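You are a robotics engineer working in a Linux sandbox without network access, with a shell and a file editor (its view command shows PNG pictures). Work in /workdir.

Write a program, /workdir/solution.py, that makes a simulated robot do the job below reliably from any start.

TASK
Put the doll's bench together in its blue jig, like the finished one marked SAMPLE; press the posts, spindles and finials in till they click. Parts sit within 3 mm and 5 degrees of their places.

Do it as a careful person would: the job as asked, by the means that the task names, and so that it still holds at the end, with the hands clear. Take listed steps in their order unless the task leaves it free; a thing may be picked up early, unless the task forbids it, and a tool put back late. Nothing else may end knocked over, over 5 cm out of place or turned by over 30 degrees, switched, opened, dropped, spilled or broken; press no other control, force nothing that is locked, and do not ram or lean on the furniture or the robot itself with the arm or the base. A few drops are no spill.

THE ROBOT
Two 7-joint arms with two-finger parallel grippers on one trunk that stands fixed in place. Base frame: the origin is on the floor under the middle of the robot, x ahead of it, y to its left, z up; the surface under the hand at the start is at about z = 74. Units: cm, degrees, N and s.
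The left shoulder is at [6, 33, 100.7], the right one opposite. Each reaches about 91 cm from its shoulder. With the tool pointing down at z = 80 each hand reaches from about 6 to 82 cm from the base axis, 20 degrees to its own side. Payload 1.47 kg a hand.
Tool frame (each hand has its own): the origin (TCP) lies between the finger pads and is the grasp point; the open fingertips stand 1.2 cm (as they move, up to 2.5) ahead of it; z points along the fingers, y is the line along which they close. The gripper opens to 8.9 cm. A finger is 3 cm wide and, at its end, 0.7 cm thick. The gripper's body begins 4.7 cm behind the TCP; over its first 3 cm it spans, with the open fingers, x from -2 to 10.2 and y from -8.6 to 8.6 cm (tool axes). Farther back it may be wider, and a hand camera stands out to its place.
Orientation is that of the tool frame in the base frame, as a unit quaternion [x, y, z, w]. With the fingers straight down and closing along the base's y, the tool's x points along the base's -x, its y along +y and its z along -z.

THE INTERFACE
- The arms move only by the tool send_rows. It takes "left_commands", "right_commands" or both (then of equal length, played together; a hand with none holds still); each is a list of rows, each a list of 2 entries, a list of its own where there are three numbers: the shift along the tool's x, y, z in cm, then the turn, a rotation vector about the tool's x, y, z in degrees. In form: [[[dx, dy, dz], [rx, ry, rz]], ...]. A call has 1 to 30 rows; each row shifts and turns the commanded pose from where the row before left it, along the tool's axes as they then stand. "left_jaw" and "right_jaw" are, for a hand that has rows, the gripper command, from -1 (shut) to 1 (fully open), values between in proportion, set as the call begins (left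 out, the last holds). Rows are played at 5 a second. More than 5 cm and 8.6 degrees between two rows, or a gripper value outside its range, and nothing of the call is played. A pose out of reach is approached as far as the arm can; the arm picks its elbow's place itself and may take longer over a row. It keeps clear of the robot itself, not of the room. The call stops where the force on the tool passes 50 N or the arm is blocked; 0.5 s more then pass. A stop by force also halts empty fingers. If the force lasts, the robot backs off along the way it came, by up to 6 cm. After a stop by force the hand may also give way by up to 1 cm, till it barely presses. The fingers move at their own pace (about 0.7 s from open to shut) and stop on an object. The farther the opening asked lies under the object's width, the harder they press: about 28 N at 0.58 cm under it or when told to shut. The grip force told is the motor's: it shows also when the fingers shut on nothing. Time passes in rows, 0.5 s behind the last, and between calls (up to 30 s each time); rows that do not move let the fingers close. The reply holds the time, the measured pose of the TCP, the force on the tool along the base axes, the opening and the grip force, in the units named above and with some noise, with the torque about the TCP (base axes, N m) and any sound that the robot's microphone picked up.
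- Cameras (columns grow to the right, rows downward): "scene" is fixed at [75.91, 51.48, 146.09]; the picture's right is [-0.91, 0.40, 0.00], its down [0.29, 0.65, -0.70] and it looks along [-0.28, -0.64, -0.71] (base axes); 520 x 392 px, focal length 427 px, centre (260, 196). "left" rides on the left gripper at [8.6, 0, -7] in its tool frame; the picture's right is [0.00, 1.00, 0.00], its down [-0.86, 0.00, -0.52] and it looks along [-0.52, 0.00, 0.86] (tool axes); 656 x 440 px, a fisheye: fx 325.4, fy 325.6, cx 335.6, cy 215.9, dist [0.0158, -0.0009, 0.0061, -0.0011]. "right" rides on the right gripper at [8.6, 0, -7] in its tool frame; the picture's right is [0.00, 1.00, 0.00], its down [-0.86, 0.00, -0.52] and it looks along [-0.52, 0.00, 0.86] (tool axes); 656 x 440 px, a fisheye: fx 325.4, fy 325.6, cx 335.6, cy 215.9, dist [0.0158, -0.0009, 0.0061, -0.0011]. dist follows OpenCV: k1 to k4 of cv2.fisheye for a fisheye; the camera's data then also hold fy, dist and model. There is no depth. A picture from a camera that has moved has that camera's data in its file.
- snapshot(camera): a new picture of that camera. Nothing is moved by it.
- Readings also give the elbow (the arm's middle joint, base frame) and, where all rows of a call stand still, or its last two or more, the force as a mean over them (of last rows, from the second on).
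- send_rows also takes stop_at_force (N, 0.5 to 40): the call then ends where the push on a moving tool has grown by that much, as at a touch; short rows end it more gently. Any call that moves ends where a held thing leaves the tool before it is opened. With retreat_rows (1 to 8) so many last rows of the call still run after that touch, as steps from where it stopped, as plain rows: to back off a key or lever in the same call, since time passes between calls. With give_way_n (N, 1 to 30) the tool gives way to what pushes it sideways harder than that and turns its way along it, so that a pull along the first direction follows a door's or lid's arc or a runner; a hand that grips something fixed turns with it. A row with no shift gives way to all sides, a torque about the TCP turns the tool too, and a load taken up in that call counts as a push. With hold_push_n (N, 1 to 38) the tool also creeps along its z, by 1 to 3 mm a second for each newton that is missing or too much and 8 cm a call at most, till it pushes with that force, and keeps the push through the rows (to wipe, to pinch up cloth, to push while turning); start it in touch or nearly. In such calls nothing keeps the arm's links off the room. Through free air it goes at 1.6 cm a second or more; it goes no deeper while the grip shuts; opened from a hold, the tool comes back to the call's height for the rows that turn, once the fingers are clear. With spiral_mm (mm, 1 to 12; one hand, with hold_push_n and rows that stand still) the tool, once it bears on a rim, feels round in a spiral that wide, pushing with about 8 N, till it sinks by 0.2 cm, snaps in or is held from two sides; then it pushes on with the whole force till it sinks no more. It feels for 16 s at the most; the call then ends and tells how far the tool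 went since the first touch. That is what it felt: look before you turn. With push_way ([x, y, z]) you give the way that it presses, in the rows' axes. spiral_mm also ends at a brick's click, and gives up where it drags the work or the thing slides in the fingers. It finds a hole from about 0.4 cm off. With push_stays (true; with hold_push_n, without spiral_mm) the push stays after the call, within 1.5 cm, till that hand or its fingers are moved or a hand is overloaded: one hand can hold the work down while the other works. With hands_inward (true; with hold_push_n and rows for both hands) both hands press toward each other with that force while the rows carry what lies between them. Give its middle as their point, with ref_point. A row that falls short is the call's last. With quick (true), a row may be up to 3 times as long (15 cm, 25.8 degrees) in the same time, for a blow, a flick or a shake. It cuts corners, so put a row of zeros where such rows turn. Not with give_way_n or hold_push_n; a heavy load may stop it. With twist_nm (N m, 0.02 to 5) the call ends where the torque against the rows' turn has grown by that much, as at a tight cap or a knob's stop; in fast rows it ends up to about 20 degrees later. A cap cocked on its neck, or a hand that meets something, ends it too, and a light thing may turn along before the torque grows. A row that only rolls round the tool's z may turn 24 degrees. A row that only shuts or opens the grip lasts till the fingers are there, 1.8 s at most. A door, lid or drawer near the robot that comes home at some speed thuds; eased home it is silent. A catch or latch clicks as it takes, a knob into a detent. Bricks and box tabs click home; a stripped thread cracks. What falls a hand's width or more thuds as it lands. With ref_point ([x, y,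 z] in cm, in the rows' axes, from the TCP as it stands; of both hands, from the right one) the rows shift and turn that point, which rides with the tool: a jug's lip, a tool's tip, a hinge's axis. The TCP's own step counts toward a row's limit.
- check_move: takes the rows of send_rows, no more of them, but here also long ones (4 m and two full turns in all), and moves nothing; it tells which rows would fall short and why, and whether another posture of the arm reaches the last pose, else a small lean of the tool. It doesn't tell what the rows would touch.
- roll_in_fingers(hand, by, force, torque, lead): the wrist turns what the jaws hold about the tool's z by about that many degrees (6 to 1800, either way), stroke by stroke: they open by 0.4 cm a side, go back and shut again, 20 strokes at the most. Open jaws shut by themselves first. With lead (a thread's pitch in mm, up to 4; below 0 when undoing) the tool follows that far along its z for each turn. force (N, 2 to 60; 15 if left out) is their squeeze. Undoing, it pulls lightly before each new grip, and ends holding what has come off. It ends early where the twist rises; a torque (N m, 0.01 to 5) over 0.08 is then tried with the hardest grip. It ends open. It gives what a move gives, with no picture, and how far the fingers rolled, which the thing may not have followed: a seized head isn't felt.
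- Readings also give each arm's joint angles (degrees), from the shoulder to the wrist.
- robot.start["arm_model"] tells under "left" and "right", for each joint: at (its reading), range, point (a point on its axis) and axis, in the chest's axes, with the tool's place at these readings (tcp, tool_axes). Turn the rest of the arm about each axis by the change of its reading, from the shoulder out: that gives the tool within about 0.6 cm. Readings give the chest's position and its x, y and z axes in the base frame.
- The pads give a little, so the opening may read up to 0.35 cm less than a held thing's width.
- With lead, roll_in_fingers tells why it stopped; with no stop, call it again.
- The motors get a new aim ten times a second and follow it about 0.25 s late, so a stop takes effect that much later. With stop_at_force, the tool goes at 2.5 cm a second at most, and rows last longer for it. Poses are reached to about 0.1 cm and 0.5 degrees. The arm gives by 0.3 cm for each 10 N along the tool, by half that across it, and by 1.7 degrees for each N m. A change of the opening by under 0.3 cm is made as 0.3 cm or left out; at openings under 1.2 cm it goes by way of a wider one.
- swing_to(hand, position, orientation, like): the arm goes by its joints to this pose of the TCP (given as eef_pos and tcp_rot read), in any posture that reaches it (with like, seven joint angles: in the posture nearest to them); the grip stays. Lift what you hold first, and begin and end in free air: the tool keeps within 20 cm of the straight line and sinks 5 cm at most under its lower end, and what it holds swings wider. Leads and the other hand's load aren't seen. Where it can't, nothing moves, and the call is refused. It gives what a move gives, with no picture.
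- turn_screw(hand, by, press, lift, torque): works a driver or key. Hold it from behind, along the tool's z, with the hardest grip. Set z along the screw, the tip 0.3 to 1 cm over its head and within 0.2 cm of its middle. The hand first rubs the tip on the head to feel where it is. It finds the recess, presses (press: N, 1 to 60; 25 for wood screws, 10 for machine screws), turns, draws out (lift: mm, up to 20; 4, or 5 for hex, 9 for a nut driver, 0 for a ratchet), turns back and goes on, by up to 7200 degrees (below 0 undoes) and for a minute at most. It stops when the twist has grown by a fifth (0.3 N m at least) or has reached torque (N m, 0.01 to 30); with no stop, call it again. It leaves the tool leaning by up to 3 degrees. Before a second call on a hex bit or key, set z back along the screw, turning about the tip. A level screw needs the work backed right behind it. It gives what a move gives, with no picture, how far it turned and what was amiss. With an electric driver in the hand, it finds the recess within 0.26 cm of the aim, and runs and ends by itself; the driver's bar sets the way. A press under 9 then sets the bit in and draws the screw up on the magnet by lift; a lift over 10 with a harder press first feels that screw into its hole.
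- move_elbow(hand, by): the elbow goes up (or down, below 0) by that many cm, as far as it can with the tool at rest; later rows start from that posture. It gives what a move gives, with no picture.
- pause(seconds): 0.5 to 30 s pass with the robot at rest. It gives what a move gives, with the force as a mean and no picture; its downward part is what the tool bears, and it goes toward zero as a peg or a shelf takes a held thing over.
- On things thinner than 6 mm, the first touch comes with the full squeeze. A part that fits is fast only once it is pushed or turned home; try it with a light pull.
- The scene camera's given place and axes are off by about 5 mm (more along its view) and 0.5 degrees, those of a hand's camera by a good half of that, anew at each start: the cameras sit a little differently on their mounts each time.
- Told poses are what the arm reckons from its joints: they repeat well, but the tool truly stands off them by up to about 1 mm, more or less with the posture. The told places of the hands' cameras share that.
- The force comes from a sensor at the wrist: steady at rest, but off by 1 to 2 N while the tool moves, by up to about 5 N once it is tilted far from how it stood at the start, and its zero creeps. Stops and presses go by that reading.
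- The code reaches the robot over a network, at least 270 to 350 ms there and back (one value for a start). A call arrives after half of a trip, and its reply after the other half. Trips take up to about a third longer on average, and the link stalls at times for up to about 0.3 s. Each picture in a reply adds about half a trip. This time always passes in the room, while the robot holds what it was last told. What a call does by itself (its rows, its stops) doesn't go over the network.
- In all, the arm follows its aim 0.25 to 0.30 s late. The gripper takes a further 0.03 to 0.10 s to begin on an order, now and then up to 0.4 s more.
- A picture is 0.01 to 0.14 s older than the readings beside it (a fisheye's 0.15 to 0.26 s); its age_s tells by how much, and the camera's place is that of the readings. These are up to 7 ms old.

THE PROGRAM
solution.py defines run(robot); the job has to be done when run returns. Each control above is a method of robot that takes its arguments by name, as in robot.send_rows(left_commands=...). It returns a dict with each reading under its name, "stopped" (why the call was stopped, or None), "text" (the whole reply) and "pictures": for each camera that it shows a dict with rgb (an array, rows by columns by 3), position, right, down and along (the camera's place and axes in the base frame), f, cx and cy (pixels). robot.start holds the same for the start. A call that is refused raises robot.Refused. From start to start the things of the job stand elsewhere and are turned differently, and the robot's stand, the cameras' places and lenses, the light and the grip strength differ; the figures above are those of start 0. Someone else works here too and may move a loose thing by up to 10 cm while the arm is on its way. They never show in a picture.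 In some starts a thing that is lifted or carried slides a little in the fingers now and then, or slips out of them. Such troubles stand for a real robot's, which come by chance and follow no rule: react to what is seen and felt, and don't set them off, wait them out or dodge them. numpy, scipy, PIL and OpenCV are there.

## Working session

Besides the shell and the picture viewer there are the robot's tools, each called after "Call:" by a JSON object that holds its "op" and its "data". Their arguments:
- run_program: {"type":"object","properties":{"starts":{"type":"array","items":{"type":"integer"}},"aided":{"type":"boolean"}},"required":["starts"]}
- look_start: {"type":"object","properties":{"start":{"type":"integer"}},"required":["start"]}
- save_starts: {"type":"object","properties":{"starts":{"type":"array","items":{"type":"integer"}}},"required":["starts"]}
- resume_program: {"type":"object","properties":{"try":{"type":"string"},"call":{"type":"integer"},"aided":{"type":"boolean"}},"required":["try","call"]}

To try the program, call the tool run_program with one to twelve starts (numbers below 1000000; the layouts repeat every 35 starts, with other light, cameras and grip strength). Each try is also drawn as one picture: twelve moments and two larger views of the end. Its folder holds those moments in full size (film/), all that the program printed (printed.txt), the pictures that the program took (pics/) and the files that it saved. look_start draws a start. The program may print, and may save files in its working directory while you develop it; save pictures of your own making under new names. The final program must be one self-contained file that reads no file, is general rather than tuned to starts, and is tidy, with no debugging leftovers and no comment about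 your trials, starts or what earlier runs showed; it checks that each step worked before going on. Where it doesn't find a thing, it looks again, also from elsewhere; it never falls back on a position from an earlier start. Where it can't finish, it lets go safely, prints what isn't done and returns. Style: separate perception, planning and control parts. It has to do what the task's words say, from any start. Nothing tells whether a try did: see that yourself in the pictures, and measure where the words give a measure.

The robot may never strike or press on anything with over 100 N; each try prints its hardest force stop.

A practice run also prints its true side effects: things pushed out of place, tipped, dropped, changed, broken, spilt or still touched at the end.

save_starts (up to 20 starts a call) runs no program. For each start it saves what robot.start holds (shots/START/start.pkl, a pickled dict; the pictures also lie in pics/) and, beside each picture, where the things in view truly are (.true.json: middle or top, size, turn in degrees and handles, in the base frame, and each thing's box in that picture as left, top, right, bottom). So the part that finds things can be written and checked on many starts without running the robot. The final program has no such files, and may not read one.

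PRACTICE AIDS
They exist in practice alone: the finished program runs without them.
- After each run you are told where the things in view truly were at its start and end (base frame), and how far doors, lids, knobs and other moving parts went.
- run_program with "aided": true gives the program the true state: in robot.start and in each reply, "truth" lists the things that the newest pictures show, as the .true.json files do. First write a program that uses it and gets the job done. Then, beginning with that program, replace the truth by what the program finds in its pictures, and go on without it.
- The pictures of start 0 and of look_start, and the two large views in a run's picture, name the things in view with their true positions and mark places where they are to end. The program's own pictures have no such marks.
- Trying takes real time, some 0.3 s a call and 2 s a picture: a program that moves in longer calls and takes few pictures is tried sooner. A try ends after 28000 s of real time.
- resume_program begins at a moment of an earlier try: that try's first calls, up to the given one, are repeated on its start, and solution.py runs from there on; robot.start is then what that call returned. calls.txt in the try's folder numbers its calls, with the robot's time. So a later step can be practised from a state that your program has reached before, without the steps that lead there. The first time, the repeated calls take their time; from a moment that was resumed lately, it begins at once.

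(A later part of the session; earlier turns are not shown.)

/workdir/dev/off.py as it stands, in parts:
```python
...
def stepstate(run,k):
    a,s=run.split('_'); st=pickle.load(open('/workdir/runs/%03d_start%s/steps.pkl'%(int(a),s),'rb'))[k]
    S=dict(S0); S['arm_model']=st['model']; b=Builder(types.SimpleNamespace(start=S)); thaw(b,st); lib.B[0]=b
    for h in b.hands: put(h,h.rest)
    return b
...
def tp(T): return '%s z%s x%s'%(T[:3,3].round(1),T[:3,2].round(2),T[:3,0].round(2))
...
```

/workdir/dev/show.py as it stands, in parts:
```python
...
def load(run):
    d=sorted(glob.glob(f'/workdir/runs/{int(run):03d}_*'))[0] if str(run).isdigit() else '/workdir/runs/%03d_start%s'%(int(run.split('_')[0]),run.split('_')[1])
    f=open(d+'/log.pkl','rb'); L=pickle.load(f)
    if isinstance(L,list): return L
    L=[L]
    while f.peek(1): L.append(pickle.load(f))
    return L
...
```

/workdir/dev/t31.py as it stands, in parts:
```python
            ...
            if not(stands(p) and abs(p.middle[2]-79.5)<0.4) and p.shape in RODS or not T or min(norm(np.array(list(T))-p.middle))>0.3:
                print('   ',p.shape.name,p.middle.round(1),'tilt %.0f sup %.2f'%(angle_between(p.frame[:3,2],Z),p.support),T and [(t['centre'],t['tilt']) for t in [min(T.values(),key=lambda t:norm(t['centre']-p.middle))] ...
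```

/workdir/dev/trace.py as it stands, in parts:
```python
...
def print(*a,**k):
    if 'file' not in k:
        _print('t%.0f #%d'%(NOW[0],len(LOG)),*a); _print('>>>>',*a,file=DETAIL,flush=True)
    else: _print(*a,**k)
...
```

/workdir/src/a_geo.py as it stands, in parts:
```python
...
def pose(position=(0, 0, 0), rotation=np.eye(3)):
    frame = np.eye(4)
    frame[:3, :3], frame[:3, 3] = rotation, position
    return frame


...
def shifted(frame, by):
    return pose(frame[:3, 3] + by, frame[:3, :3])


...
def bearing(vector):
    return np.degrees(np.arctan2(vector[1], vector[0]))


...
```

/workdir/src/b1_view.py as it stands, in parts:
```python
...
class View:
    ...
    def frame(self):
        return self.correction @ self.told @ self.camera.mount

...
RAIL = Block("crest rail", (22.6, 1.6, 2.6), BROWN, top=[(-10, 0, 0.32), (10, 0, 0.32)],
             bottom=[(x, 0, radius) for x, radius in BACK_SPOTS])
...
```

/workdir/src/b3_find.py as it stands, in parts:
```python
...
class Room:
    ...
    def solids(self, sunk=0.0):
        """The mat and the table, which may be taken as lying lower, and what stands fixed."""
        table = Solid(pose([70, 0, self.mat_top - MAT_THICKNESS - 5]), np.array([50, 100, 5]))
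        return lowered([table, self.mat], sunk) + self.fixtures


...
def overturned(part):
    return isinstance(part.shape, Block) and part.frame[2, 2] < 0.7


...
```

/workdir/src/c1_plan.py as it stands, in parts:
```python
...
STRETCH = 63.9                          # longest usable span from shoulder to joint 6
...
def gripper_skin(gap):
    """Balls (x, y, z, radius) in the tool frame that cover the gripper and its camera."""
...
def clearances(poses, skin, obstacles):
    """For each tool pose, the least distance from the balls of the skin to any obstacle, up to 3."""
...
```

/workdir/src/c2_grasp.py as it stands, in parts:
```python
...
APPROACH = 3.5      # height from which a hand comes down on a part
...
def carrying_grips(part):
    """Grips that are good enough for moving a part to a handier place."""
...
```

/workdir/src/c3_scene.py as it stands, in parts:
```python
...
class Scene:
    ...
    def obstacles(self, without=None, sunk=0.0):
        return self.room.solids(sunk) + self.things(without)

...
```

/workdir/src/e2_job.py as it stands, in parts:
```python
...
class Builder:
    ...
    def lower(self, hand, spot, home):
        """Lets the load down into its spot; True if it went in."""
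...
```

```bash
cd /workdir && ls runs | grep -E 'start(16|51|86|121|156)$'; for r in runs/*_start16 runs/*_start51 runs/*_start86 runs/*_start121; do echo == $r; ls $r; cat $r/printed.txt | cut -c1-160 | tail -5; done 2>&1 | head -80; grep -v '^      ' runs/035_start191/detail.txt | cut -c1-220 | head -40
```

```text
020_start16
024_start51
026_start86
027_start121
== runs/020_start16
calls.txt
film.png
log.pkl
printed.txt
solution.py
right 5 [62.509  1.923 76.702] yaw -90.22 tilt 0.06 0.95 [-0.21 -0.17 -0.38] [ 0.31 -0.02  0.02]
left 5 [62.605  1.962 76.688] yaw -90.01 tilt 0.17 0.9 [ 0.22 -0.15  0.49] [ 0.03 -0.11 -0.01]
== runs/024_start51
detail.txt
printed.txt
solution.py
== runs/026_start86
calls.txt
detail.txt
film.png
printed.txt
solution.py
steps.pkl
t1848 #410 Setback: no leg was found
t1977 #438 Setback: no leg was found
t2092 #466 Setback: no leg was found
t2092 #466 Not done: leg not in place, seat not in place, post not in place, post not in place, spindle not in place, spindle not in place, spindle not in place
t2092 #466 real 3309 cpu 458 from 10:17
== runs/027_start121
calls.txt
detail.txt
film.png
printed.txt
solution.py
steps.pkl
t1736 #283 Setback: no seat was found
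t1864 #311 Setback: no seat was found
t1997 #339 Setback: no seat was found
t1997 #339 Not done: seat not in place, post not in place, post not in place, spindle not in place, spindle not in place, spindle not in place, spindle not in p
t1997 #339 real 4634 cpu 506 from 11:43
SURVEY jig [62.5   1.97 76.7 ] yaw -90.1 tilt 0.1 mat [64.4  2.2] [84.1 33.1] racks [([95.0, -0.0], [26.4, 10.4]), ([95.0, -0.0], [23.4, 6.2]), ([90.0, -1.0], [12.0, 1.2]), ([68.0, -24.0], [19.6, 2.0]), ([55.0, 28.0], [1
    leg [55.1 20.9 79.5] 0.77 | leg [55.1 25.3 79.4] 0.73 | leg [55.  29.7 79.4] 0.72 | leg [55.  34.2 79.5] 0.71 | seat [46.9 24.8 75.6] 0.94 | post [68.1 24.8 79.5] 0.83 | post [68.  30.9 79.5] 0.75 | spin [ 68.  -33.1
STEP 0 t162.2
  refit study moved [-0.05 -0.01  0.  ] turn 175.9 sup 0.89 n456
SHOVE crest rail [84.1 -7.6 74.8] right cost 28.2 lean 33 [ 81.9 -20.7  77.2] [0.5 3.1 0. ]
SURVEY jig [62.52  1.96 76.68] yaw -90.1 tilt 0.2 mat [64.4  2.2] [84.1 33.1] racks [([95.0, -0.0], [26.4, 10.4]), ([95.0, -0.0], [23.4, 6.2]), ([90.0, -1.0], [12.0, 1.2]), ([68.0, -24.0], [19.6, 2.0]), ([55.0, 28.0], [1
    leg [55.1 29.7 79.5] 0.93 | leg [55.  34.1 79.4] 0.92 | leg [55.  25.3 79.4] 0.92 | leg [55.1 20.9 79.4] 0.90 | seat [46.9 24.8 75.5] 0.88 | post [68.1 30.9 79.6] 0.98 | post [68.1 24.9 79.7] 0.97 | spin [ 68.  -15.5
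STEP 1 t253.6
  refit study moved [-0.03  0.01  0.03] turn 179.7 sup 0.89 n604
SHOVE crest rail [84.5 -5.4 74.8] right cost 28.1 lean 33 [ 82.3 -18.9  77. ] [-0.6  3.   0. ]
SURVEY jig [62.54  1.89 76.7 ] yaw -89.9 tilt 0.2 mat [64.4  2.2] [84.1 33.1] racks [([95.0, -0.0], [26.4, 10.4]), ([95.0, -0.0], [23.4, 6.2]), ([90.0, -1.0], [12.0, 1.2]), ([68.0, -24.0], [19.6, 2.0]), ([55.0, 28.0], [1
    leg [55.  25.3 79.4] 0.95 | leg [55.1 29.8 79.5] 0.92 | leg [55.1 20.9 79.5] 0.88 | leg [55.1 34.1 79.5] 0.85 | seat [47.  24.8 75.7] 0.97 | post [68.  31.  79.6] 0.97 | post [68.1 25.  79.6] 0.96 | spin [ 68.  -33.1
STEP 2 t347.7
  refit study moved [0.03 0.44 0.05] turn 179.0 sup 0.60 n419
SHOVE crest rail [84.4 -4.9 74.8] right cost 28.2 lean 33 [ 82.6 -17.6  77.2] [-0.5  3.1  0. ]
SURVEY jig [62.52  2.   76.66] yaw -90.1 tilt 0.0 mat [64.4  2.2] [84.1 33.1] racks [([95.0, -0.0], [26.4, 10.4]), ([95.0, -0.0], [23.4, 6.2]), ([90.0, -1.0], [12.0, 1.2]), ([68.0, -24.0], [19.6, 2.0]), ([55.0, 28.0], [1
    leg [55.1 34.2 79.5] 0.91 | leg [55.1 25.3 79.4] 0.87 | leg [55.  20.9 79.5] 0.85 | leg [55.1 29.7 79.5] 0.84 | seat [47.  24.8 75.7] 0.97 | post [68.1 30.9 79.6] 0.91 | post [68.  25.  79.6] 0.81 | spin [ 68.  -15.5
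STEP 3 t442.5
  refit study moved [-0.    0.03 -0.08] turn 0.6 sup 0.97 n439
SHOVE crest rail [84.8 -2.2 74.8] right cost 28.9 lean 42 [ 82.9 -16.5  76.8] [-1.   5.5  0. ]
SURVEY jig [62.54  1.9  76.71] yaw -90.0 tilt 0.1 mat [64.4  2.2] [84.1 33.1] racks [([95.0, -0.0], [26.4, 10.4]), ([95.0, -0.0], [23.4, 6.2]), ([90.0, -1.0], [12.0, 1.2]), ([68.0, -24.0], [19.6, 2.0]), ([55.0, 28.0], [1
    leg [55.1 25.3 79.5] 0.94 | leg [55.  29.8 79.5] 0.92 | leg [55.  34.2 79.5] 0.92 | leg [55.  20.9 79.5] 0.88 | seat [46.9 24.8 75.5] 0.95 | post [68.  24.9 79.6] 0.95 | post [68.  31.  79.6] 0.94 | spin [ 68.  -15.5
STEP 4 t538.0
  refit study moved [-0.04  0.01  0.02] turn 0.4 sup 0.98 n488
SHOVE crest rail [84.6  2.5 74.8] left cost 27.9 lean 40 [85.4 15.9 76.6] [-0.8 -5.5  0. ]
SURVEY jig [62.54  1.88 76.76] yaw -89.9 tilt 0.2 mat [64.4  2.2] [84.1 33.1] racks [([95.0, -0.0], [26.4, 10.4]), ([95.0, -0.0], [23.4, 6.2]), ([90.0, -1.0], [12.0, 1.2]), ([68.0, -24.0], [19.6, 2.0]), ([55.0, 28.0], [1
    leg [55.  34.2 79.4] 0.92 | leg [55.1 29.7 79.4] 0.91 | leg [55.1 25.3 79.4] 0.90 | leg [55.1 20.9 79.5] 0.87 | seat [47.  24.8 75.7] 0.98 | post [68.  24.9 79.6] 0.99 | post [68.  30.9 79.6] 0.98 | spin [ 68.  -33.1
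STEP 5 t626.6
  refit study moved [ 0.03  0.06 -0.1 ] turn 3.8 sup 0.84 n467
SHOVE crest rail [83.9 -2.6 74.8] right cost 28.7 lean 33 [ 81.9 -15.8  77.1] [0.5 3.1 0. ]
SURVEY jig [62.53  1.96 76.72] yaw -90.1 tilt 0.2 mat [64.4  2.2] [84.1 33.1] racks [([95.0, -0.0], [26.4, 10.4]), ([95.0, -0.0], [23.4, 6.2]), ([90.0, -1.0], [12.0, 1.2]), ([68.0, -24.0], [19.6, 2.0]), ([55.0, 28.0], [1
    leg [55.  20.9 79.5] 0.92 | leg [55.1 25.3 79.4] 0.92 | leg [55.1 34.2 79.5] 0.91 | leg [55.1 29.7 79.4] 0.90 | seat [47.  24.8 75.7] 0.92 | post [68.  30.9 79.6] 0.97 | post [68.  25.  79.7] 0.95 | spin [ 68.  -28.7
STEP 6 t716.9
PICK t717 ('leg', 'left', array([55.1, 25.3, 79.4]), 'cost 0.9 lean 24', 3)
  refit recheck moved [-0.11  0.06  0.01] turn 0.2 sup 0.83 n122
STEP 7 t732.8
  watch True lean 25 ray [24. -6. -2.]
  measure views 2 base 0.94 n360 [62.47  1.94 76.68] yaw -89.9 tilt 0.1 part 0.96 n263 rel [ 0.01 -0.02  5.27] yaw 119.6 tilt 1.0 rival 0 ['0.96', '0.95']
  miss [[0.01, -0.0, -1.92]]
  measure views 2 base 0.95 n349 [62.49  1.96 76.71] yaw -89.9 tilt 0.2 part 0.96 n265 rel [ 0.01 -0.07  3.53] yaw 119.1 tilt 0.5 rival 0 ['0.96', '0.96']
```

Call:
{"op": "look_start", "data": {"start": 16}}

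```text
time: 0.0
left_eef_pos: [47.3, 24.96, 101.32]
left_tcp_rot: [-0.001, 1.0, -0.001, 0.001]
left_contact_force: [0.0, 0.0, 0.0]
left_wrist_torque: [0.0, 0.0, 0.0]
left_finger_gap: 8.88
left_grasp_force: 0.1
left_joint angles: [87.5, -30.6, -63.5, 119.6, -27.9, 76.7, -145.4]
left_elbow: [10.21, 46.11, 127.1]
right_eef_pos: [45.5, -66.22, 106.53]
right_tcp_rot: [0.001, 1.0, 0.0, 0.0]
right_contact_force: [0.0, 0.0, 0.0]
right_wrist_torque: [0.0, 0.0, 0.0]
right_finger_gap: 8.88
right_grasp_force: 0.0
right_joint angles: [-11.4, 8.5, -31.4, 91.9, 4.5, 80.9, 136.8]
right_elbow: [14.0, -37.39, 129.01]
chest position: [0.01, 0.01, 100.71]
chest axes: [[1.0, -0.0004, 0.0], [0.0004, 1.0, 0.0], [0.0, 0.0, 1.0]]
pictures: runs/036_start16/pics/000_scene.png, runs/036_start16/pics/000_right.png, runs/036_start16/pics/000_left.png
```

```bash
cd /workdir && ls shots | sort -n | tr '\n' ' '; python3 - <<'E'
import json,glob
for s in range(35):
    try:
        d=json.load(open(glob.glob(f'shots/{s}/pics/*scene*.true.json')[0]))
    except Exception as e:
        print(s,e); continue
    L=d if isinstance(d,list) else d.get('things',d)
    for t in L:
        if 'rail' in str(t.get('name')) and 'sample' not in str(t.get('name')).lower(): print(s,{k:v for k,v in t.items() if k not in('box',)})
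E
```

```text
0 1 2 3 4 5 6 7 8 9 10 11 12 13 14 15 16 17 18 19 20 21 22 23 24 25 26 27 28 29 30 31 32 33 34 0 {'name': 'crest rail', 'centre': [73.7, 6.2, 76.3], 'size': [22.6, 1.6, 2.6], 'yaw': -81.0, 'tilt': 0, 'foot_top_z': [75.0, 77.6]}
1 {'name': 'crest rail', 'centre': [80.2, 7.7, 76.3], 'size': [22.6, 1.6, 2.6], 'yaw': 60.0, 'tilt': 0, 'foot_top_z': [75.0, 77.6]}
2 {'name': 'crest rail', 'centre': [78.7, 8.8, 76.3], 'size': [22.6, 1.6, 2.6], 'yaw': -78.0, 'tilt': 0, 'foot_top_z': [75.0, 77.6]}
3 {'name': 'crest rail', 'centre': [80.3, 31.0, 76.3], 'size': [22.6, 1.6, 2.6], 'yaw': -177.0, 'tilt': 0, 'foot_top_z': [75.0, 77.6]}
4 {'name': 'crest rail', 'centre': [75.3, -32.2, 76.3], 'size': [22.6, 1.6, 2.6], 'yaw': -67.0, 'tilt': 0, 'foot_top_z': [75.0, 77.6]}
5 {'name': 'crest rail', 'centre': [78.9, 9.3, 76.3], 'size': [22.6, 1.6, 2.6], 'yaw': -70.0, 'tilt': 0, 'foot_top_z': [75.0, 77.6]}
6 {'name': 'crest rail', 'centre': [79.0, -28.2, 76.3], 'size': [22.6, 1.6, 2.6], 'yaw': 90.0, 'tilt': 0, 'foot_top_z': [75.0, 77.6]}
7 {'name': 'crest rail', 'centre': [80.9, -17.2, 76.3], 'size': [22.6, 1.6, 2.6], 'yaw': -112.0, 'tilt': 0, 'foot_top_z': [75.0, 77.6]}
8 {'name': 'crest rail', 'centre': [79.4, 8.4, 76.3], 'size': [22.6, 1.6, 2.6], 'yaw': -85.0, 'tilt': 0, 'foot_top_z': [75.0, 77.6]}
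9 {'name': 'crest rail', 'centre': [81.8, 24.8, 76.3], 'size': [22.6, 1.6, 2.6], 'yaw': -92.0, 'tilt': 0, 'foot_top_z': [75.0, 77.6]}
10 {'name': 'crest rail', 'centre': [49.8, -25.7, 76.3], 'size': [22.6, 1.6, 2.6], 'yaw': -85.0, 'tilt': 0, 'foot_top_z': [75.0, 77.6]}
11 {'name': 'crest rail', 'centre': [74.5, -15.8, 76.3], 'size': [22.6, 1.6, 2.6], 'yaw': -91.0, 'tilt': 0, 'foot_top_z': [75.0, 77.6]}
12 {'name': 'crest rail', 'centre': [88.4, -7.9, 75.3], 'size': [22.6, 1.6, 2.6], 'yaw': -98.0, 'tilt': 0, 'foot_top_z': [74.0, 76.6]}
13 {'name': 'crest rail', 'centre': [79.9, 16.3, 76.3], 'size': [22.6, 1.6, 2.6], 'yaw': -121.0, 'tilt': 0, 'foot_top_z': [75.0, 77.6]}
14 {'name': 'crest rail', 'centre': [78.0, -10.0, 76.3], 'size': [22.6, 1.6, 2.6], 'yaw': -98.0, 'tilt': 0, 'foot_top_z': [75.0, 77.6]}
15 {'name': 'crest rail', 'centre': [43.3, -3.3, 76.0], 'size': [22.6, 1.6, 2.6], 'yaw': 164.0, 'tilt': 4, 'foot_top_z': [74.0, 78.1]}
16 {'name': 'crest rail', 'centre': [84.1, -7.6, 74.8], 'size': [22.6, 1.6, 2.6], 'yaw': 80.0, 'tilt': 90, 'foot_top_z': [74.0, 75.6]}
17 {'name': 'crest rail', 'centre': [66.1, 35.2, 76.3], 'size': [22.6, 1.6, 2.6], 'yaw': -91.0, 'tilt': 0, 'foot_top_z': [75.0, 77.6]}
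18 {'name': 'crest rail', 'centre': [42.8, -7.2, 75.3], 'size': [22.6, 1.6, 2.6], 'yaw': 97.0, 'tilt': 0, 'foot_top_z': [74.0, 76.6]}
19 {'name': 'crest rail', 'centre': [78.3, -5.3, 76.3], 'size': [22.6, 1.6, 2.6], 'yaw': -101.0, 'tilt': 0, 'foot_top_z': [75.0, 77.6]}
20 {'name': 'crest rail', 'centre': [83.9, -2.8, 76.3], 'size': [22.6, 1.6, 2.6], 'yaw': -120.0, 'tilt': 0, 'foot_top_z': [75.0, 77.6]}
21 {'name': 'crest rail', 'centre': [80.2, 6.7, 76.3], 'size': [22.6, 1.6, 2.6], 'yaw': 116.0, 'tilt': 0, 'foot_top_z': [75.0, 77.6]}
22 {'name': 'crest rail', 'centre': [79.1, -3.0, 76.3], 'size': [22.6, 1.6, 2.6], 'yaw': -78.0, 'tilt': 0, 'foot_top_z': [75.0, 77.6]}
23 {'name': 'crest rail', 'centre': [84.7, 7.2, 76.3], 'size': [22.6, 1.6, 2.6], 'yaw': -91.0, 'tilt': 0, 'foot_top_z': [75.0, 77.6]}
24 {'name': 'crest rail', 'centre': [78.6, 8.0, 76.3], 'size': [22.6, 1.6, 2.6], 'yaw': 93.0, 'tilt': 0, 'foot_top_z': [75.0, 77.6]}
25 {'name': 'crest rail', 'centre': [72.3, 18.0, 76.3], 'size': [22.6, 1.6, 2.6], 'yaw': -179.0, 'tilt': 0, 'foot_top_z': [75.0, 77.6]}
26 {'name': 'crest rail', 'centre': [77.5, -2.8, 76.3], 'size': [22.6, 1.6, 2.6], 'yaw': 94.0, 'tilt': 0, 'foot_top_z': [75.0, 77.6]}
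27 {'name': 'crest rail', 'centre': [77.2, -9.1, 76.3], 'size': [22.6, 1.6, 2.6], 'yaw': 66.0, 'tilt': 0, 'foot_top_z': [75.0, 77.6]}
28 {'name': 'crest rail', 'centre': [81.0, -14.6, 76.2], 'size': [22.6, 1.6, 2.6], 'yaw': -65.0, 'tilt': 10, 'foot_top_z': [74.0, 78.5]}
29 {'name': 'crest rail', 'centre': [76.1, 14.1, 76.3], 'size': [22.6, 1.6, 2.6], 'yaw': -80.0, 'tilt': 0, 'foot_top_z': [75.0, 77.6]}
30 {'name': 'crest rail', 'centre': [77.3, -1.7, 76.3], 'size': [22.6, 1.6, 2.6], 'yaw': -115.0, 'tilt': 0, 'foot_top_z': [75.0, 77.6]}
31 {'name': 'crest rail', 'centre': [80.0, 26.4, 76.3], 'size': [22.6, 1.6, 2.6], 'yaw': -94.0, 'tilt': 0, 'foot_top_z': [75.0, 77.6]}
32 {'name': 'crest rail', 'centre': [72.9, -7.9, 76.3], 'size': [22.6, 1.6, 2.6], 'yaw': -89.0, 'tilt': 0, 'foot_top_z': [75.0, 77.6]}
33 {'name': 'crest rail', 'centre': [72.6, -7.8, 76.3], 'size': [22.6, 1.6, 2.6], 'yaw': 86.0, 'tilt': 0, 'foot_top_z': [75.0, 77.6]}
34 {'name': 'crest rail', 'centre': [79.6, -28.8, 76.3], 'size': [22.6, 1.6, 2.6], 'yaw': 78.0, 'tilt': 0, 'foot_top_z': [75.0, 77.6]}
```

View /workdir/runs/036_start16/pics/000_scene.png

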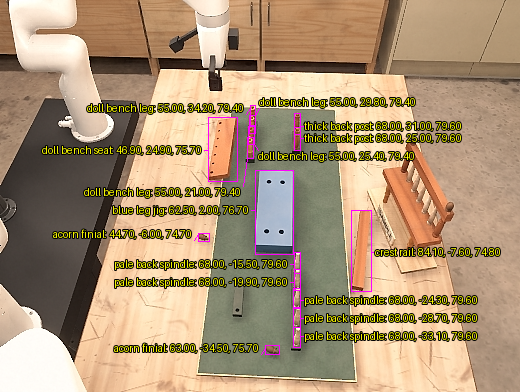

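```bash
cd /workdir && cat src/a_geo.py | sed -n 1,148p
```

```text
"""Assembles the doll's bench in its jig: legs, seat, posts, spindles, crest rail, finials.

The file has five parts: geometry, perception, planning, control and the job itself.
Lengths are in cm, angles in degrees, and poses are 4 x 4 matrices in the base frame.
"""
from collections import Counter
from dataclasses import dataclass, field, replace
from functools import lru_cache
from itertools import product
from typing import NamedTuple

import cv2
import numpy as np
from scipy.linalg import block_diag
from scipy.ndimage import grey_dilation, label, maximum_filter1d
from scipy.optimize import linear_sum_assignment, linprog
from scipy.spatial.transform import Rotation

# ======================================================================================
# Geometry
# ======================================================================================

X, Y, Z = np.eye(3)


def norm(v):
    return np.sqrt(np.einsum("...i,...i", v, v))


def largest(v):
    """The largest of the three components."""
    return np.maximum(np.maximum(v[..., 0], v[..., 1]), v[..., 2])


def unit(v):
    v = np.asarray(v, float)
    return v / np.maximum(norm(v), 1e-12)[..., None]


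def turn(vector):
    """Rotation matrix of a rotation vector in degrees."""
    return Rotation.from_rotvec(np.asarray(vector, float), degrees=True).as_matrix()


def turn_vector(rotation):
    return Rotation.from_matrix(rotation).as_rotvec(degrees=True)


def pose(position=(0, 0, 0), rotation=np.eye(3)):
    frame = np.eye(4)
    frame[:3, :3], frame[:3, 3] = rotation, position
    return frame


def inverse(frame):
    return pose(-frame[:3, :3].T @ frame[:3, 3], frame[:3, :3].T)


def place(frame, points):
    """Points given in a frame, expressed in that frame's parent."""
    return np.asarray(points, float) @ frame[:3, :3].T + frame[:3, 3]


def shifted(frame, by):
    return pose(frame[:3, 3] + by, frame[:3, :3])


def heading(angle):
    return np.array([np.cos(np.radians(angle)), np.sin(np.radians(angle)), 0.0])


def bearing(vector):
    return np.degrees(np.arctan2(vector[1], vector[0]))


def angle_between(a, b):
    return np.degrees(np.arccos(np.clip(unit(a) @ unit(b), -1, 1)))


def turn_onto(a, b):
    """The smallest rotation that takes direction a to direction b."""
    axis = np.cross(a, b)
    if np.linalg.norm(axis) < 1e-9:
        axis = np.cross(a, X if abs(unit(a)[0]) < 0.9 else Y)
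    return turn(unit(axis) * angle_between(a, b))


def axes_from(y, z):
    """Rotation whose second and third columns are y and z."""
    z = unit(z)
    y = unit(y - (y @ z) * z)
    return np.column_stack([np.cross(y, z), y, z])


def distance(a, b):
    """How far two poses lie apart: (cm, degrees)."""
    return (np.linalg.norm(a[:3, 3] - b[:3, 3]),
            np.linalg.norm(turn_vector(a[:3, :3].T @ b[:3, :3])))


def turn_angles(poses, frame):
    """By how many degrees each of the poses is turned from the frame."""
    return np.degrees(Rotation.from_matrix(poses[:, :3, :3] @ frame[:3, :3].T).magnitude())


def between(a, b, step=4.5, step_angle=7.5):
    """Evenly spaced poses from a (left out) to b."""
    span, angle = distance(a, b)
    count = max(1, int(np.ceil(max(span / step, angle / step_angle))))
    swing = turn_vector(a[:3, :3].T @ b[:3, :3])
    return [pose(a[:3, 3] + (b[:3, 3] - a[:3, 3]) * t, a[:3, :3] @ turn(swing * t))
            for t in np.arange(1, count + 1) / count]


def pointing(azimuth, lean=0.0):
    """Tool rotation with level jaws: fingers lean towards the azimuth, camera behind them."""
    return turn(Z * azimuth) @ turn(-Y * lean) @ np.diag([-1.0, 1.0, -1.0])


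@dataclass
class Solid:
    """An obstacle: a box with half sizes, swollen by a radius."""
    frame: np.ndarray
    half: np.ndarray
    radius: float = 0.0

    @staticmethod
    def capsule(a, b, radius):
        return Solid(pose((a + b) / 2, turn_onto(Z, b - a)), Z * np.linalg.norm(b - a) / 2, radius)

    def distances(self, points):
        excess = np.abs((points - self.frame[:3, 3]) @ self.frame[:3, :3]) - self.half
        return norm(np.maximum(excess, 0)) + np.minimum(largest(excess), 0) - self.radius

    def hides(self, eye, points):
        """Which of the points lie behind this solid, seen from the eye."""
        start, rays = (eye - self.frame[:3, 3]) @ self.frame[:3, :3], (points - eye) @ self.frame[:3, :3]
        rays = np.where(np.abs(rays) < 1e-9, 1e-9, rays)
        half = self.half + 0.9 * self.radius
        one, other = (half - start) / rays, (-half - start) / rays
        enter, leave = largest(np.minimum(one, other)), -largest(-np.maximum(one, other))
        return (enter < leave) & (enter < 0.99) & (leave > 0)


def lowered(solids, by):
    return [replace(solid, frame=shifted(solid.frame, -by * Z)) for solid in solids]
```

```bash
cd /workdir && sed -n '/^class Room/,/^def /p' src/b3_find.py; sed -n 1,60p dev/lib.py; cat > dev/t50.py <<'E'
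from off import *
import sys
for run,k in (('35_191',0),('35_226',0)):
    b=stepstate(run,k); s=b.scene
    part=[p for p in s.loose if p.shape is RAIL][0]
    print(run,tp(part.frame), overturned(part))
    for sol in s.room.solids(0.25): print('  solid',sol.frame[:3,3].round(1),sol.half.round(1),sol.radius, round(bearing(sol.frame[:3,0]),1))
    grips=carrying_grips(part); print(len(grips))
    for h in b.hands:
        poses=np.array([part.frame@g.hold for g in grips])
        span=np.maximum(h.chain.span(poses),h.chain.span(poses+(pose(Z*APPROACH)-pose())))
        ok=np.flatnonzero(span<STRETCH+1.0); print(h.side,len(ok))
        obs=s.obstacles(part,0.25)
        rows=[]
        for i in ok:
            g=grips[i]; sk=gripper_skin(g.opening)
            c=[min(clearances([shifted(poses[i],Z*r) for r in (0,1.2,3.5)],sk,[o])) for o in obs]
            own=min(clearances([shifted(poses[i],Z*r) for r in (0,1.2,3.5)],sk,part.solids()))
            rows.append((-min(min(c),own),round(span[i],1),round(g.cost,1),int(np.argmin(c)),round(min(c),2),round(own,2),tp(poses[i]),'tilt %.0f'%np.degrees(np.arcsin(poses[i][2,1])),g.opening))
        for r in sorted(rows)[:16]: print(r[1:])
E
cd dev && OMP_NUM_THREADS=1 python3 t50.py 2>&1 | cut -c1-200 | head -90
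```

```text
class Room:
    """What lies under and round the parts."""
    mat: Solid
    fixtures: list      # the sample, beginning with its board, and the racks

    @property
    def sample(self):
        """All the space over the sample's board."""
        return replace(self.fixtures[0], half=self.fixtures[0].half + 18 * Z)

    @property
    def mat_top(self):
        return self.mat.frame[2, 3] + self.mat.half[2]

    def floor(self, points):
        """Height of the mat or the table under the points."""
        level = np.asarray(points) * [1, 1, 0] + Z * self.mat.frame[2, 3]
        return self.mat_top - MAT_THICKNESS * (self.mat.distances(level) > 0)

    def uphold(self, part):
        """Lifts the guess at a part if it has sunk a little into the floor."""
        thickness = min(height for *_, height in part.shape.lies())
        depth = self.floor(part.middle) + thickness / 2 - 0.07 - part.middle[2]
        if 0 < depth < 0.45:
            part.frame = shifted(part.frame, depth * Z)

    def solids(self, sunk=0.0):
        """The mat and the table, which may be taken as lying lower, and what stands fixed."""
        table = Solid(pose([70, 0, self.mat_top - MAT_THICKNESS - 5]), np.array([50, 100, 5]))
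        return lowered([table, self.mat], sunk) + self.fixtures


def lying_guesses(shape, position, yaw, floor):
import glob
import pickle
for f in sorted(glob.glob('/workdir/src/[a-e]*.py')): exec(compile(open(f).read(),f,'exec'))
from truth import truth,start
from show import load,mont
np.set_printoptions(suppress=True,linewidth=200,precision=3)
def draw(view,guesses,blockers=(),sc=2,crop=None,rad=1):
    im=cv2.resize(view.image[...,::-1].astype(np.uint8),None,fx=sc,fy=sc,interpolation=cv2.INTER_CUBIC); allp=[]
    for g in guesses:
        p=Probe(view,g,sum((o.solids() for o in guesses if o is not g),list(blockers)),2.5)
        if not len(p.points): continue
        off,s=p.matches(1.0); uv=view.project(p.points); allp.append(uv)
        for q,o,ss in zip(uv,off,s):
            cv2.circle(im,tuple(np.rint(((q+0.5)*sc-0.5)*16).astype(int)),rad*16,(0,255,0) if ss>.25 and abs(o)<1 else (0,0,255),-1,cv2.LINE_AA,4)
    if crop and allp:
        c=(np.vstack(allp).min(0)+np.vstack(allp).max(0))/2*sc; w,h=crop
        x=int(np.clip(c[0]-w/2,0,max(im.shape[1]-w,0))); y=int(np.clip(c[1]-h/2,0,max(im.shape[0]-h,0))); im=im[y:y+h,x:x+w]
    return im
def show_pose(F): return '%s yaw %.2f tilt %.2f'%(F[:3,3].round(3),bearing(F[:3,0]),angle_between(F[:3,2],Z))
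def mk(e,cams=None):
    c=Camera(e['mount'].copy(),e['tint'].copy()) if cams is None else cams[e['cam']]
    return View(e['pic'],c,finger_solids(e['T'][e['cam']],e['gap']))
def refine_profile(shape,pairs,smooth=0.02):
    """pairs: list of (guess, views). Linear update of the profile's heights and radii."""
    P=shape.profile; n=len(P); A=[];b=[]
    for g,V in pairs:
        for v in V:
            p=Probe(v,g,[],3)
            if not len(p.points): continue
            off,s=p.matches(1.5); loc=place(inverse(g.frame),p.points); ac=p.across@g.frame[:3,:3]
            for q,a,o,ss,px in zip(loc,ac,off,s,p.pixel[:,0]):
                if ss<0.35: continue
                sr=np.array([q[2],np.hypot(q[0],q[1])]); rad=unit(q[:2]); best=(9,0,0)
                for i in range(n-1):
                    d=P[i+1]-P[i]; t=np.clip((sr-P[i])@d/(d@d),0,1); e=np.linalg.norm(P[i]+t*d-sr)
                    if e<best[0]: best=(e,i,t)
                _,i,t=best; row=np.zeros((n,2)); c=np.array([a[2],a[:2]@rad])/px; row[i]=(1-t)*c; row[i+1]=t*c
                A.append(row.ravel()); b.append(o)
    A=np.array(A); b=np.array(b); pri=np.tile([1/0.04,1/0.05],n); pri[0]=pri[-2]=1e4; x=np.zeros(2*n)
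    for _ in range(4):
        w=1/(1+((b-A@x)/0.5)**2); x=np.linalg.solve(A.T*w@A+np.diag(pri**2),A.T*w@b)
    print('rms',np.std(b).round(2),np.std(b-A@x).round(2),len(b))
    Q=P+x.reshape(n,2)
    for i in range(1,n): Q[i,0]=max(Q[i,0],Q[i-1,0]+0.002)
    shape.profile=Q; shape.length,shape.radius=Q.max(0)
Block.solid=Lathe.solid=lambda s,f,m=0: s.solids(f,m)[0]
35_191 [84.2 -7.5 74.8] z[-0.98  0.17  0.06] x[0.17 0.99 0.  ] True
  solid [70.   0.  68.7] [ 50 100   5] 0.0 0.0
  solid [64.4  2.2 73.2] [42.  16.6  1.5] 0.0 90.0
  solid [95.2 -0.3 75.4] [13.2  5.2  1.6] 0.0 -77.4
  solid [95.1 -0.3 86.4] [11.7  3.1 10. ] 0.0 -77.4
  solid [90.5 -1.3 76.9] [6.  0.6 1.9] 0.0 -77.4
  solid [ 68.  -24.3  75.6] [9.8 1.  0.6] 0.15 90.1
  solid [55.  27.5 75.7] [8.1 1.2 0.8] 0.15 90.2
  solid [68.  27.8 75.6] [4.  1.  0.6] 0.15 90.8
  solid [ 55.  -22.9  75.6] [4.  1.  0.6] 0.15 90.0
560
left 0
right 16
(np.float64(64.4), np.float64(7.4), 1, np.float64(0.11), np.float64(0.33), '[ 83.  -11.   77.6] z[ 0.26  0.46 -0.85] x[-0.04 -0.87 -0.49]', 'tilt -12', 3.5)
(np.float64(64.4), np.float64(7.4), 1, np.float64(0.11), np.float64(0.33), '[ 83.  -11.   77.6] z[ 0.26  0.46 -0.85] x[0.04 0.87 0.49]', 'tilt 12', 3.5)
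(np.float64(64.8), np.float64(9.5), 1, np.float64(0.03), np.float64(0.33), '[83.5 -8.5 77.5] z[ 0.26  0.67 -0.69] x[-0.02  0.72  0.69]', 'tilt 12', 3.5)
(np.float64(63.8), np.float64(7.8), 1, np.float64(0.03), np.float64(0.33), '[ 82.9 -11.8  77.5] z[ 0.26  0.67 -0.69] x[-0.02  0.72  0.69]', 'tilt 12', 3.5)
(np.float64(64.3), np.float64(4.6), 1, np.float64(-0.5), np.float64(0.35), '[ 82.4 -16.4  77.3] z[ 0.2   0.68 -0.7 ] x[0.04 0.71 0.7 ]', 'tilt 7', 3.5)
(np.float64(64.8), np.float64(4.2), 1, np.float64(-0.5), np.float64(0.35), '[ 82.5 -15.7  77.4] z[ 0.19  0.48 -0.86] x[-0.09 -0.86 -0.5 ]', 'tilt -7', 3.5)
(np.float64(64.8), np.float64(4.2), 1, np.float64(-0.5), np.float64(0.35), '[ 82.5 -15.7  77.4] z[ 0.19  0.48 -0.86] x[0.09 0.86 0.5 ]', 'tilt 7', 3.5)
(np.float64(63.0), np.float64(5.1), 1, np.float64(-0.51), np.float64(0.33), '[ 82.2 -15.7  77.6] z[ 0.26  0.46 -0.85] x[-0.04 -0.87 -0.49]', 'tilt -12', 3.5)
(np.float64(63.0), np.float64(5.1), 1, np.float64(-0.51), np.float64(0.33), '[ 82.2 -15.7  77.6] z[ 0.26  0.46 -0.85] x[0.04 0.87 0.49]', 'tilt 12', 3.5)
(np.float64(62.8), np.float64(5.4), 1, np.float64(-0.51), np.float64(0.33), '[ 82.1 -16.5  77.5] z[ 0.26  0.67 -0.69] x[-0.02  0.72  0.69]', 'tilt 12', 3.5)
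(np.float64(64.3), np.float64(4.7), 1, np.float64(-0.51), np.float64(0.33), '[ 82.4 -15.   77.4] z[ 0.24  0.22 -0.95] x[-0.11 -0.96 -0.25]', 'tilt -12', 3.5)
(np.float64(64.3), np.float64(4.7), 1, np.float64(-0.51), np.float64(0.33), '[ 82.4 -15.   77.4] z[ 0.24  0.22 -0.95] x[0.11 0.96 0.25]', 'tilt 12', 3.5)
(np.float64(64.8), np.float64(9.5), 1, np.float64(-0.62), np.float64(0.05), '[83.5 -8.5 77.5] z[ 0.26  0.67 -0.69] x[ 0.02 -0.72 -0.69]', 'tilt -12', 3.5)
(np.float64(63.8), np.float64(7.8), 1, np.float64(-0.7), np.float64(0.33), '[ 82.9 -11.8  77.5] z[ 0.26  0.67 -0.69] x[ 0.02 -0.72 -0.69]', 'tilt -12', 3.5)
(np.float64(62.8), np.float64(5.4), 1, np.float64(-0.7), np.float64(0.33), '[ 82.1 -16.5  77.5] z[ 0.26  0.67 -0.69] x[ 0.02 -0.72 -0.69]', 'tilt -12', 3.5)
(np.float64(64.3), np.float64(4.6), 1, np.float64(-0.88), np.float64(0.35), '[ 82.4 -16.4  77.3] z[ 0.2   0.68 -0.7 ] x[-0.04 -0.71 -0.7 ]', 'tilt -7', 3.5)
35_226 [84.2 -7.6 74.8] z[-0.98  0.17 -0.03] x[ 0.17  0.98 -0.  ] True
  solid [70.   0.  68.7] [ 50 100   5] 0.0 0.0
  solid [64.4  2.2 73.2] [42.  16.6  1.5] 0.0 90.0
  solid [95.1 -0.4 75.4] [13.2  5.2  1.6] 0.0 -77.3
  solid [95.  -0.4 86.4] [11.7  3.1 10. ] 0.0 -77.3
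  solid [90.4 -1.4 76.9] [6.  0.6 1.9] 0.0 -77.3
  solid [ 68.  -24.3  75.5] [9.8 1.  0.6] 0.15 -90.1
  solid [55.  27.5 75.7] [8.1 1.2 0.8] 0.15 -90.3
  solid [68.1 28.  75.5] [4.  1.  0.6] 0.15 89.8
  solid [ 55.  -23.   75.6] [4.  1.  0.6] 0.15 89.9
560
left 0
right 34
(np.float64(64.7), np.float64(7.8), 0, np.float64(0.27), np.float64(0.29), '[83.9 -5.1 77.4] z[ 0.32  0.66 -0.68] x[-0.08  0.73  0.68]', 'tilt 17', 3.5)
(np.float64(64.3), np.float64(7.1), 1, np.float64(0.0), np.float64(0.29), '[ 83.  -10.3  77.4] z[ 0.32  0.2  -0.93] x[-0.09 -0.96 -0.24]', 'tilt -17', 3.5)
(np.float64(64.3), np.float64(7.1), 1, np.float64(0.0), np.float64(0.29), '[ 83.  -10.3  77.4] z[ 0.32  0.2  -0.93] x[0.09 0.96 0.24]', 'tilt 17', 3.5)
(np.float64(64.5), np.float64(6.6), 1, np.float64(-0.01), np.float64(0.32), '[ 83.1 -11.   77.3] z[ 0.26  0.46 -0.85] x[-0.05 -0.87 -0.49]', 'tilt -12', 3.5)
(np.float64(64.5), np.float64(6.6), 1, np.float64(-0.01), np.float64(0.32), '[ 83.1 -11.   77.3] z[ 0.26  0.46 -0.85] x[0.05 0.87 0.49]', 'tilt 12', 3.5)
(np.float64(62.8), np.float64(7.4), 1, np.float64(-0.09), np.float64(0.29), '[ 82.8 -11.   77.5] z[ 0.33  0.45 -0.83] x[-0.01 -0.88 -0.48]', 'tilt -17', 3.5)
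(np.float64(62.8), np.float64(7.4), 1, np.float64(-0.09), np.float64(0.29), '[ 82.8 -11.   77.5] z[ 0.33  0.45 -0.83] x[0.01 0.88 0.48]', 'tilt 17', 3.5)
(np.float64(64.0), np.float64(9.1), 1, np.float64(-0.1), np.float64(0.29), '[83.4 -7.7 77.5] z[ 0.33  0.45 -0.83] x[-0.01 -0.88 -0.48]', 'tilt -17', 3.5)
(np.float64(64.0), np.float64(9.1), 1, np.float64(-0.1), np.float64(0.29), '[83.4 -7.7 77.5] z[ 0.33  0.45 -0.83] x[0.01 0.88 0.48]', 'tilt 17', 3.5)
(np.float64(63.5), np.float64(9.5), 1, np.float64(-0.15), np.float64(0.29), '[83.3 -8.5 77.4] z[ 0.32  0.66 -0.68] x[-0.08  0.73  0.68]', 'tilt 17', 3.5)
(np.float64(63.9), np.float64(7.0), 1, np.float64(-0.17), np.float64(0.32), '[ 83.  -11.7  77.3] z[ 0.26  0.67 -0.69] x[-0.02  0.72  0.69]', 'tilt 12', 3.5)
(np.float64(62.5), np.float64(7.8), 1, np.float64(-0.24), np.float64(0.29), '[ 82.7 -11.8  77.4] z[ 0.32  0.66 -0.68] x[-0.08  0.73  0.68]', 'tilt 17', 3.5)
(np.float64(61.3), np.float64(5.1), 1, np.float64(-0.52), np.float64(0.29), '[ 82.  -15.7  77.5] z[ 0.33  0.45 -0.83] x[-0.01 -0.88 -0.48]', 'tilt -17', 3.5)
(np.float64(61.3), np.float64(5.1), 1, np.float64(-0.52), np.float64(0.29), '[ 82.  -15.7  77.5] z[ 0.33  0.45 -0.83] x[0.01 0.88 0.48]', 'tilt 17', 3.5)
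(np.float64(61.3), np.float64(5.4), 1, np.float64(-0.53), np.float64(0.29), '[ 81.9 -16.5  77.4] z[ 0.32  0.66 -0.68] x[-0.08  0.73  0.68]', 'tilt 17', 3.5)
(np.float64(62.5), np.float64(4.7), 1, np.float64(-0.53), np.float64(0.29), '[ 82.2 -15.   77.4] z[ 0.32  0.2  -0.93] x[-0.09 -0.96 -0.24]', 'tilt -17', 3.5)
```

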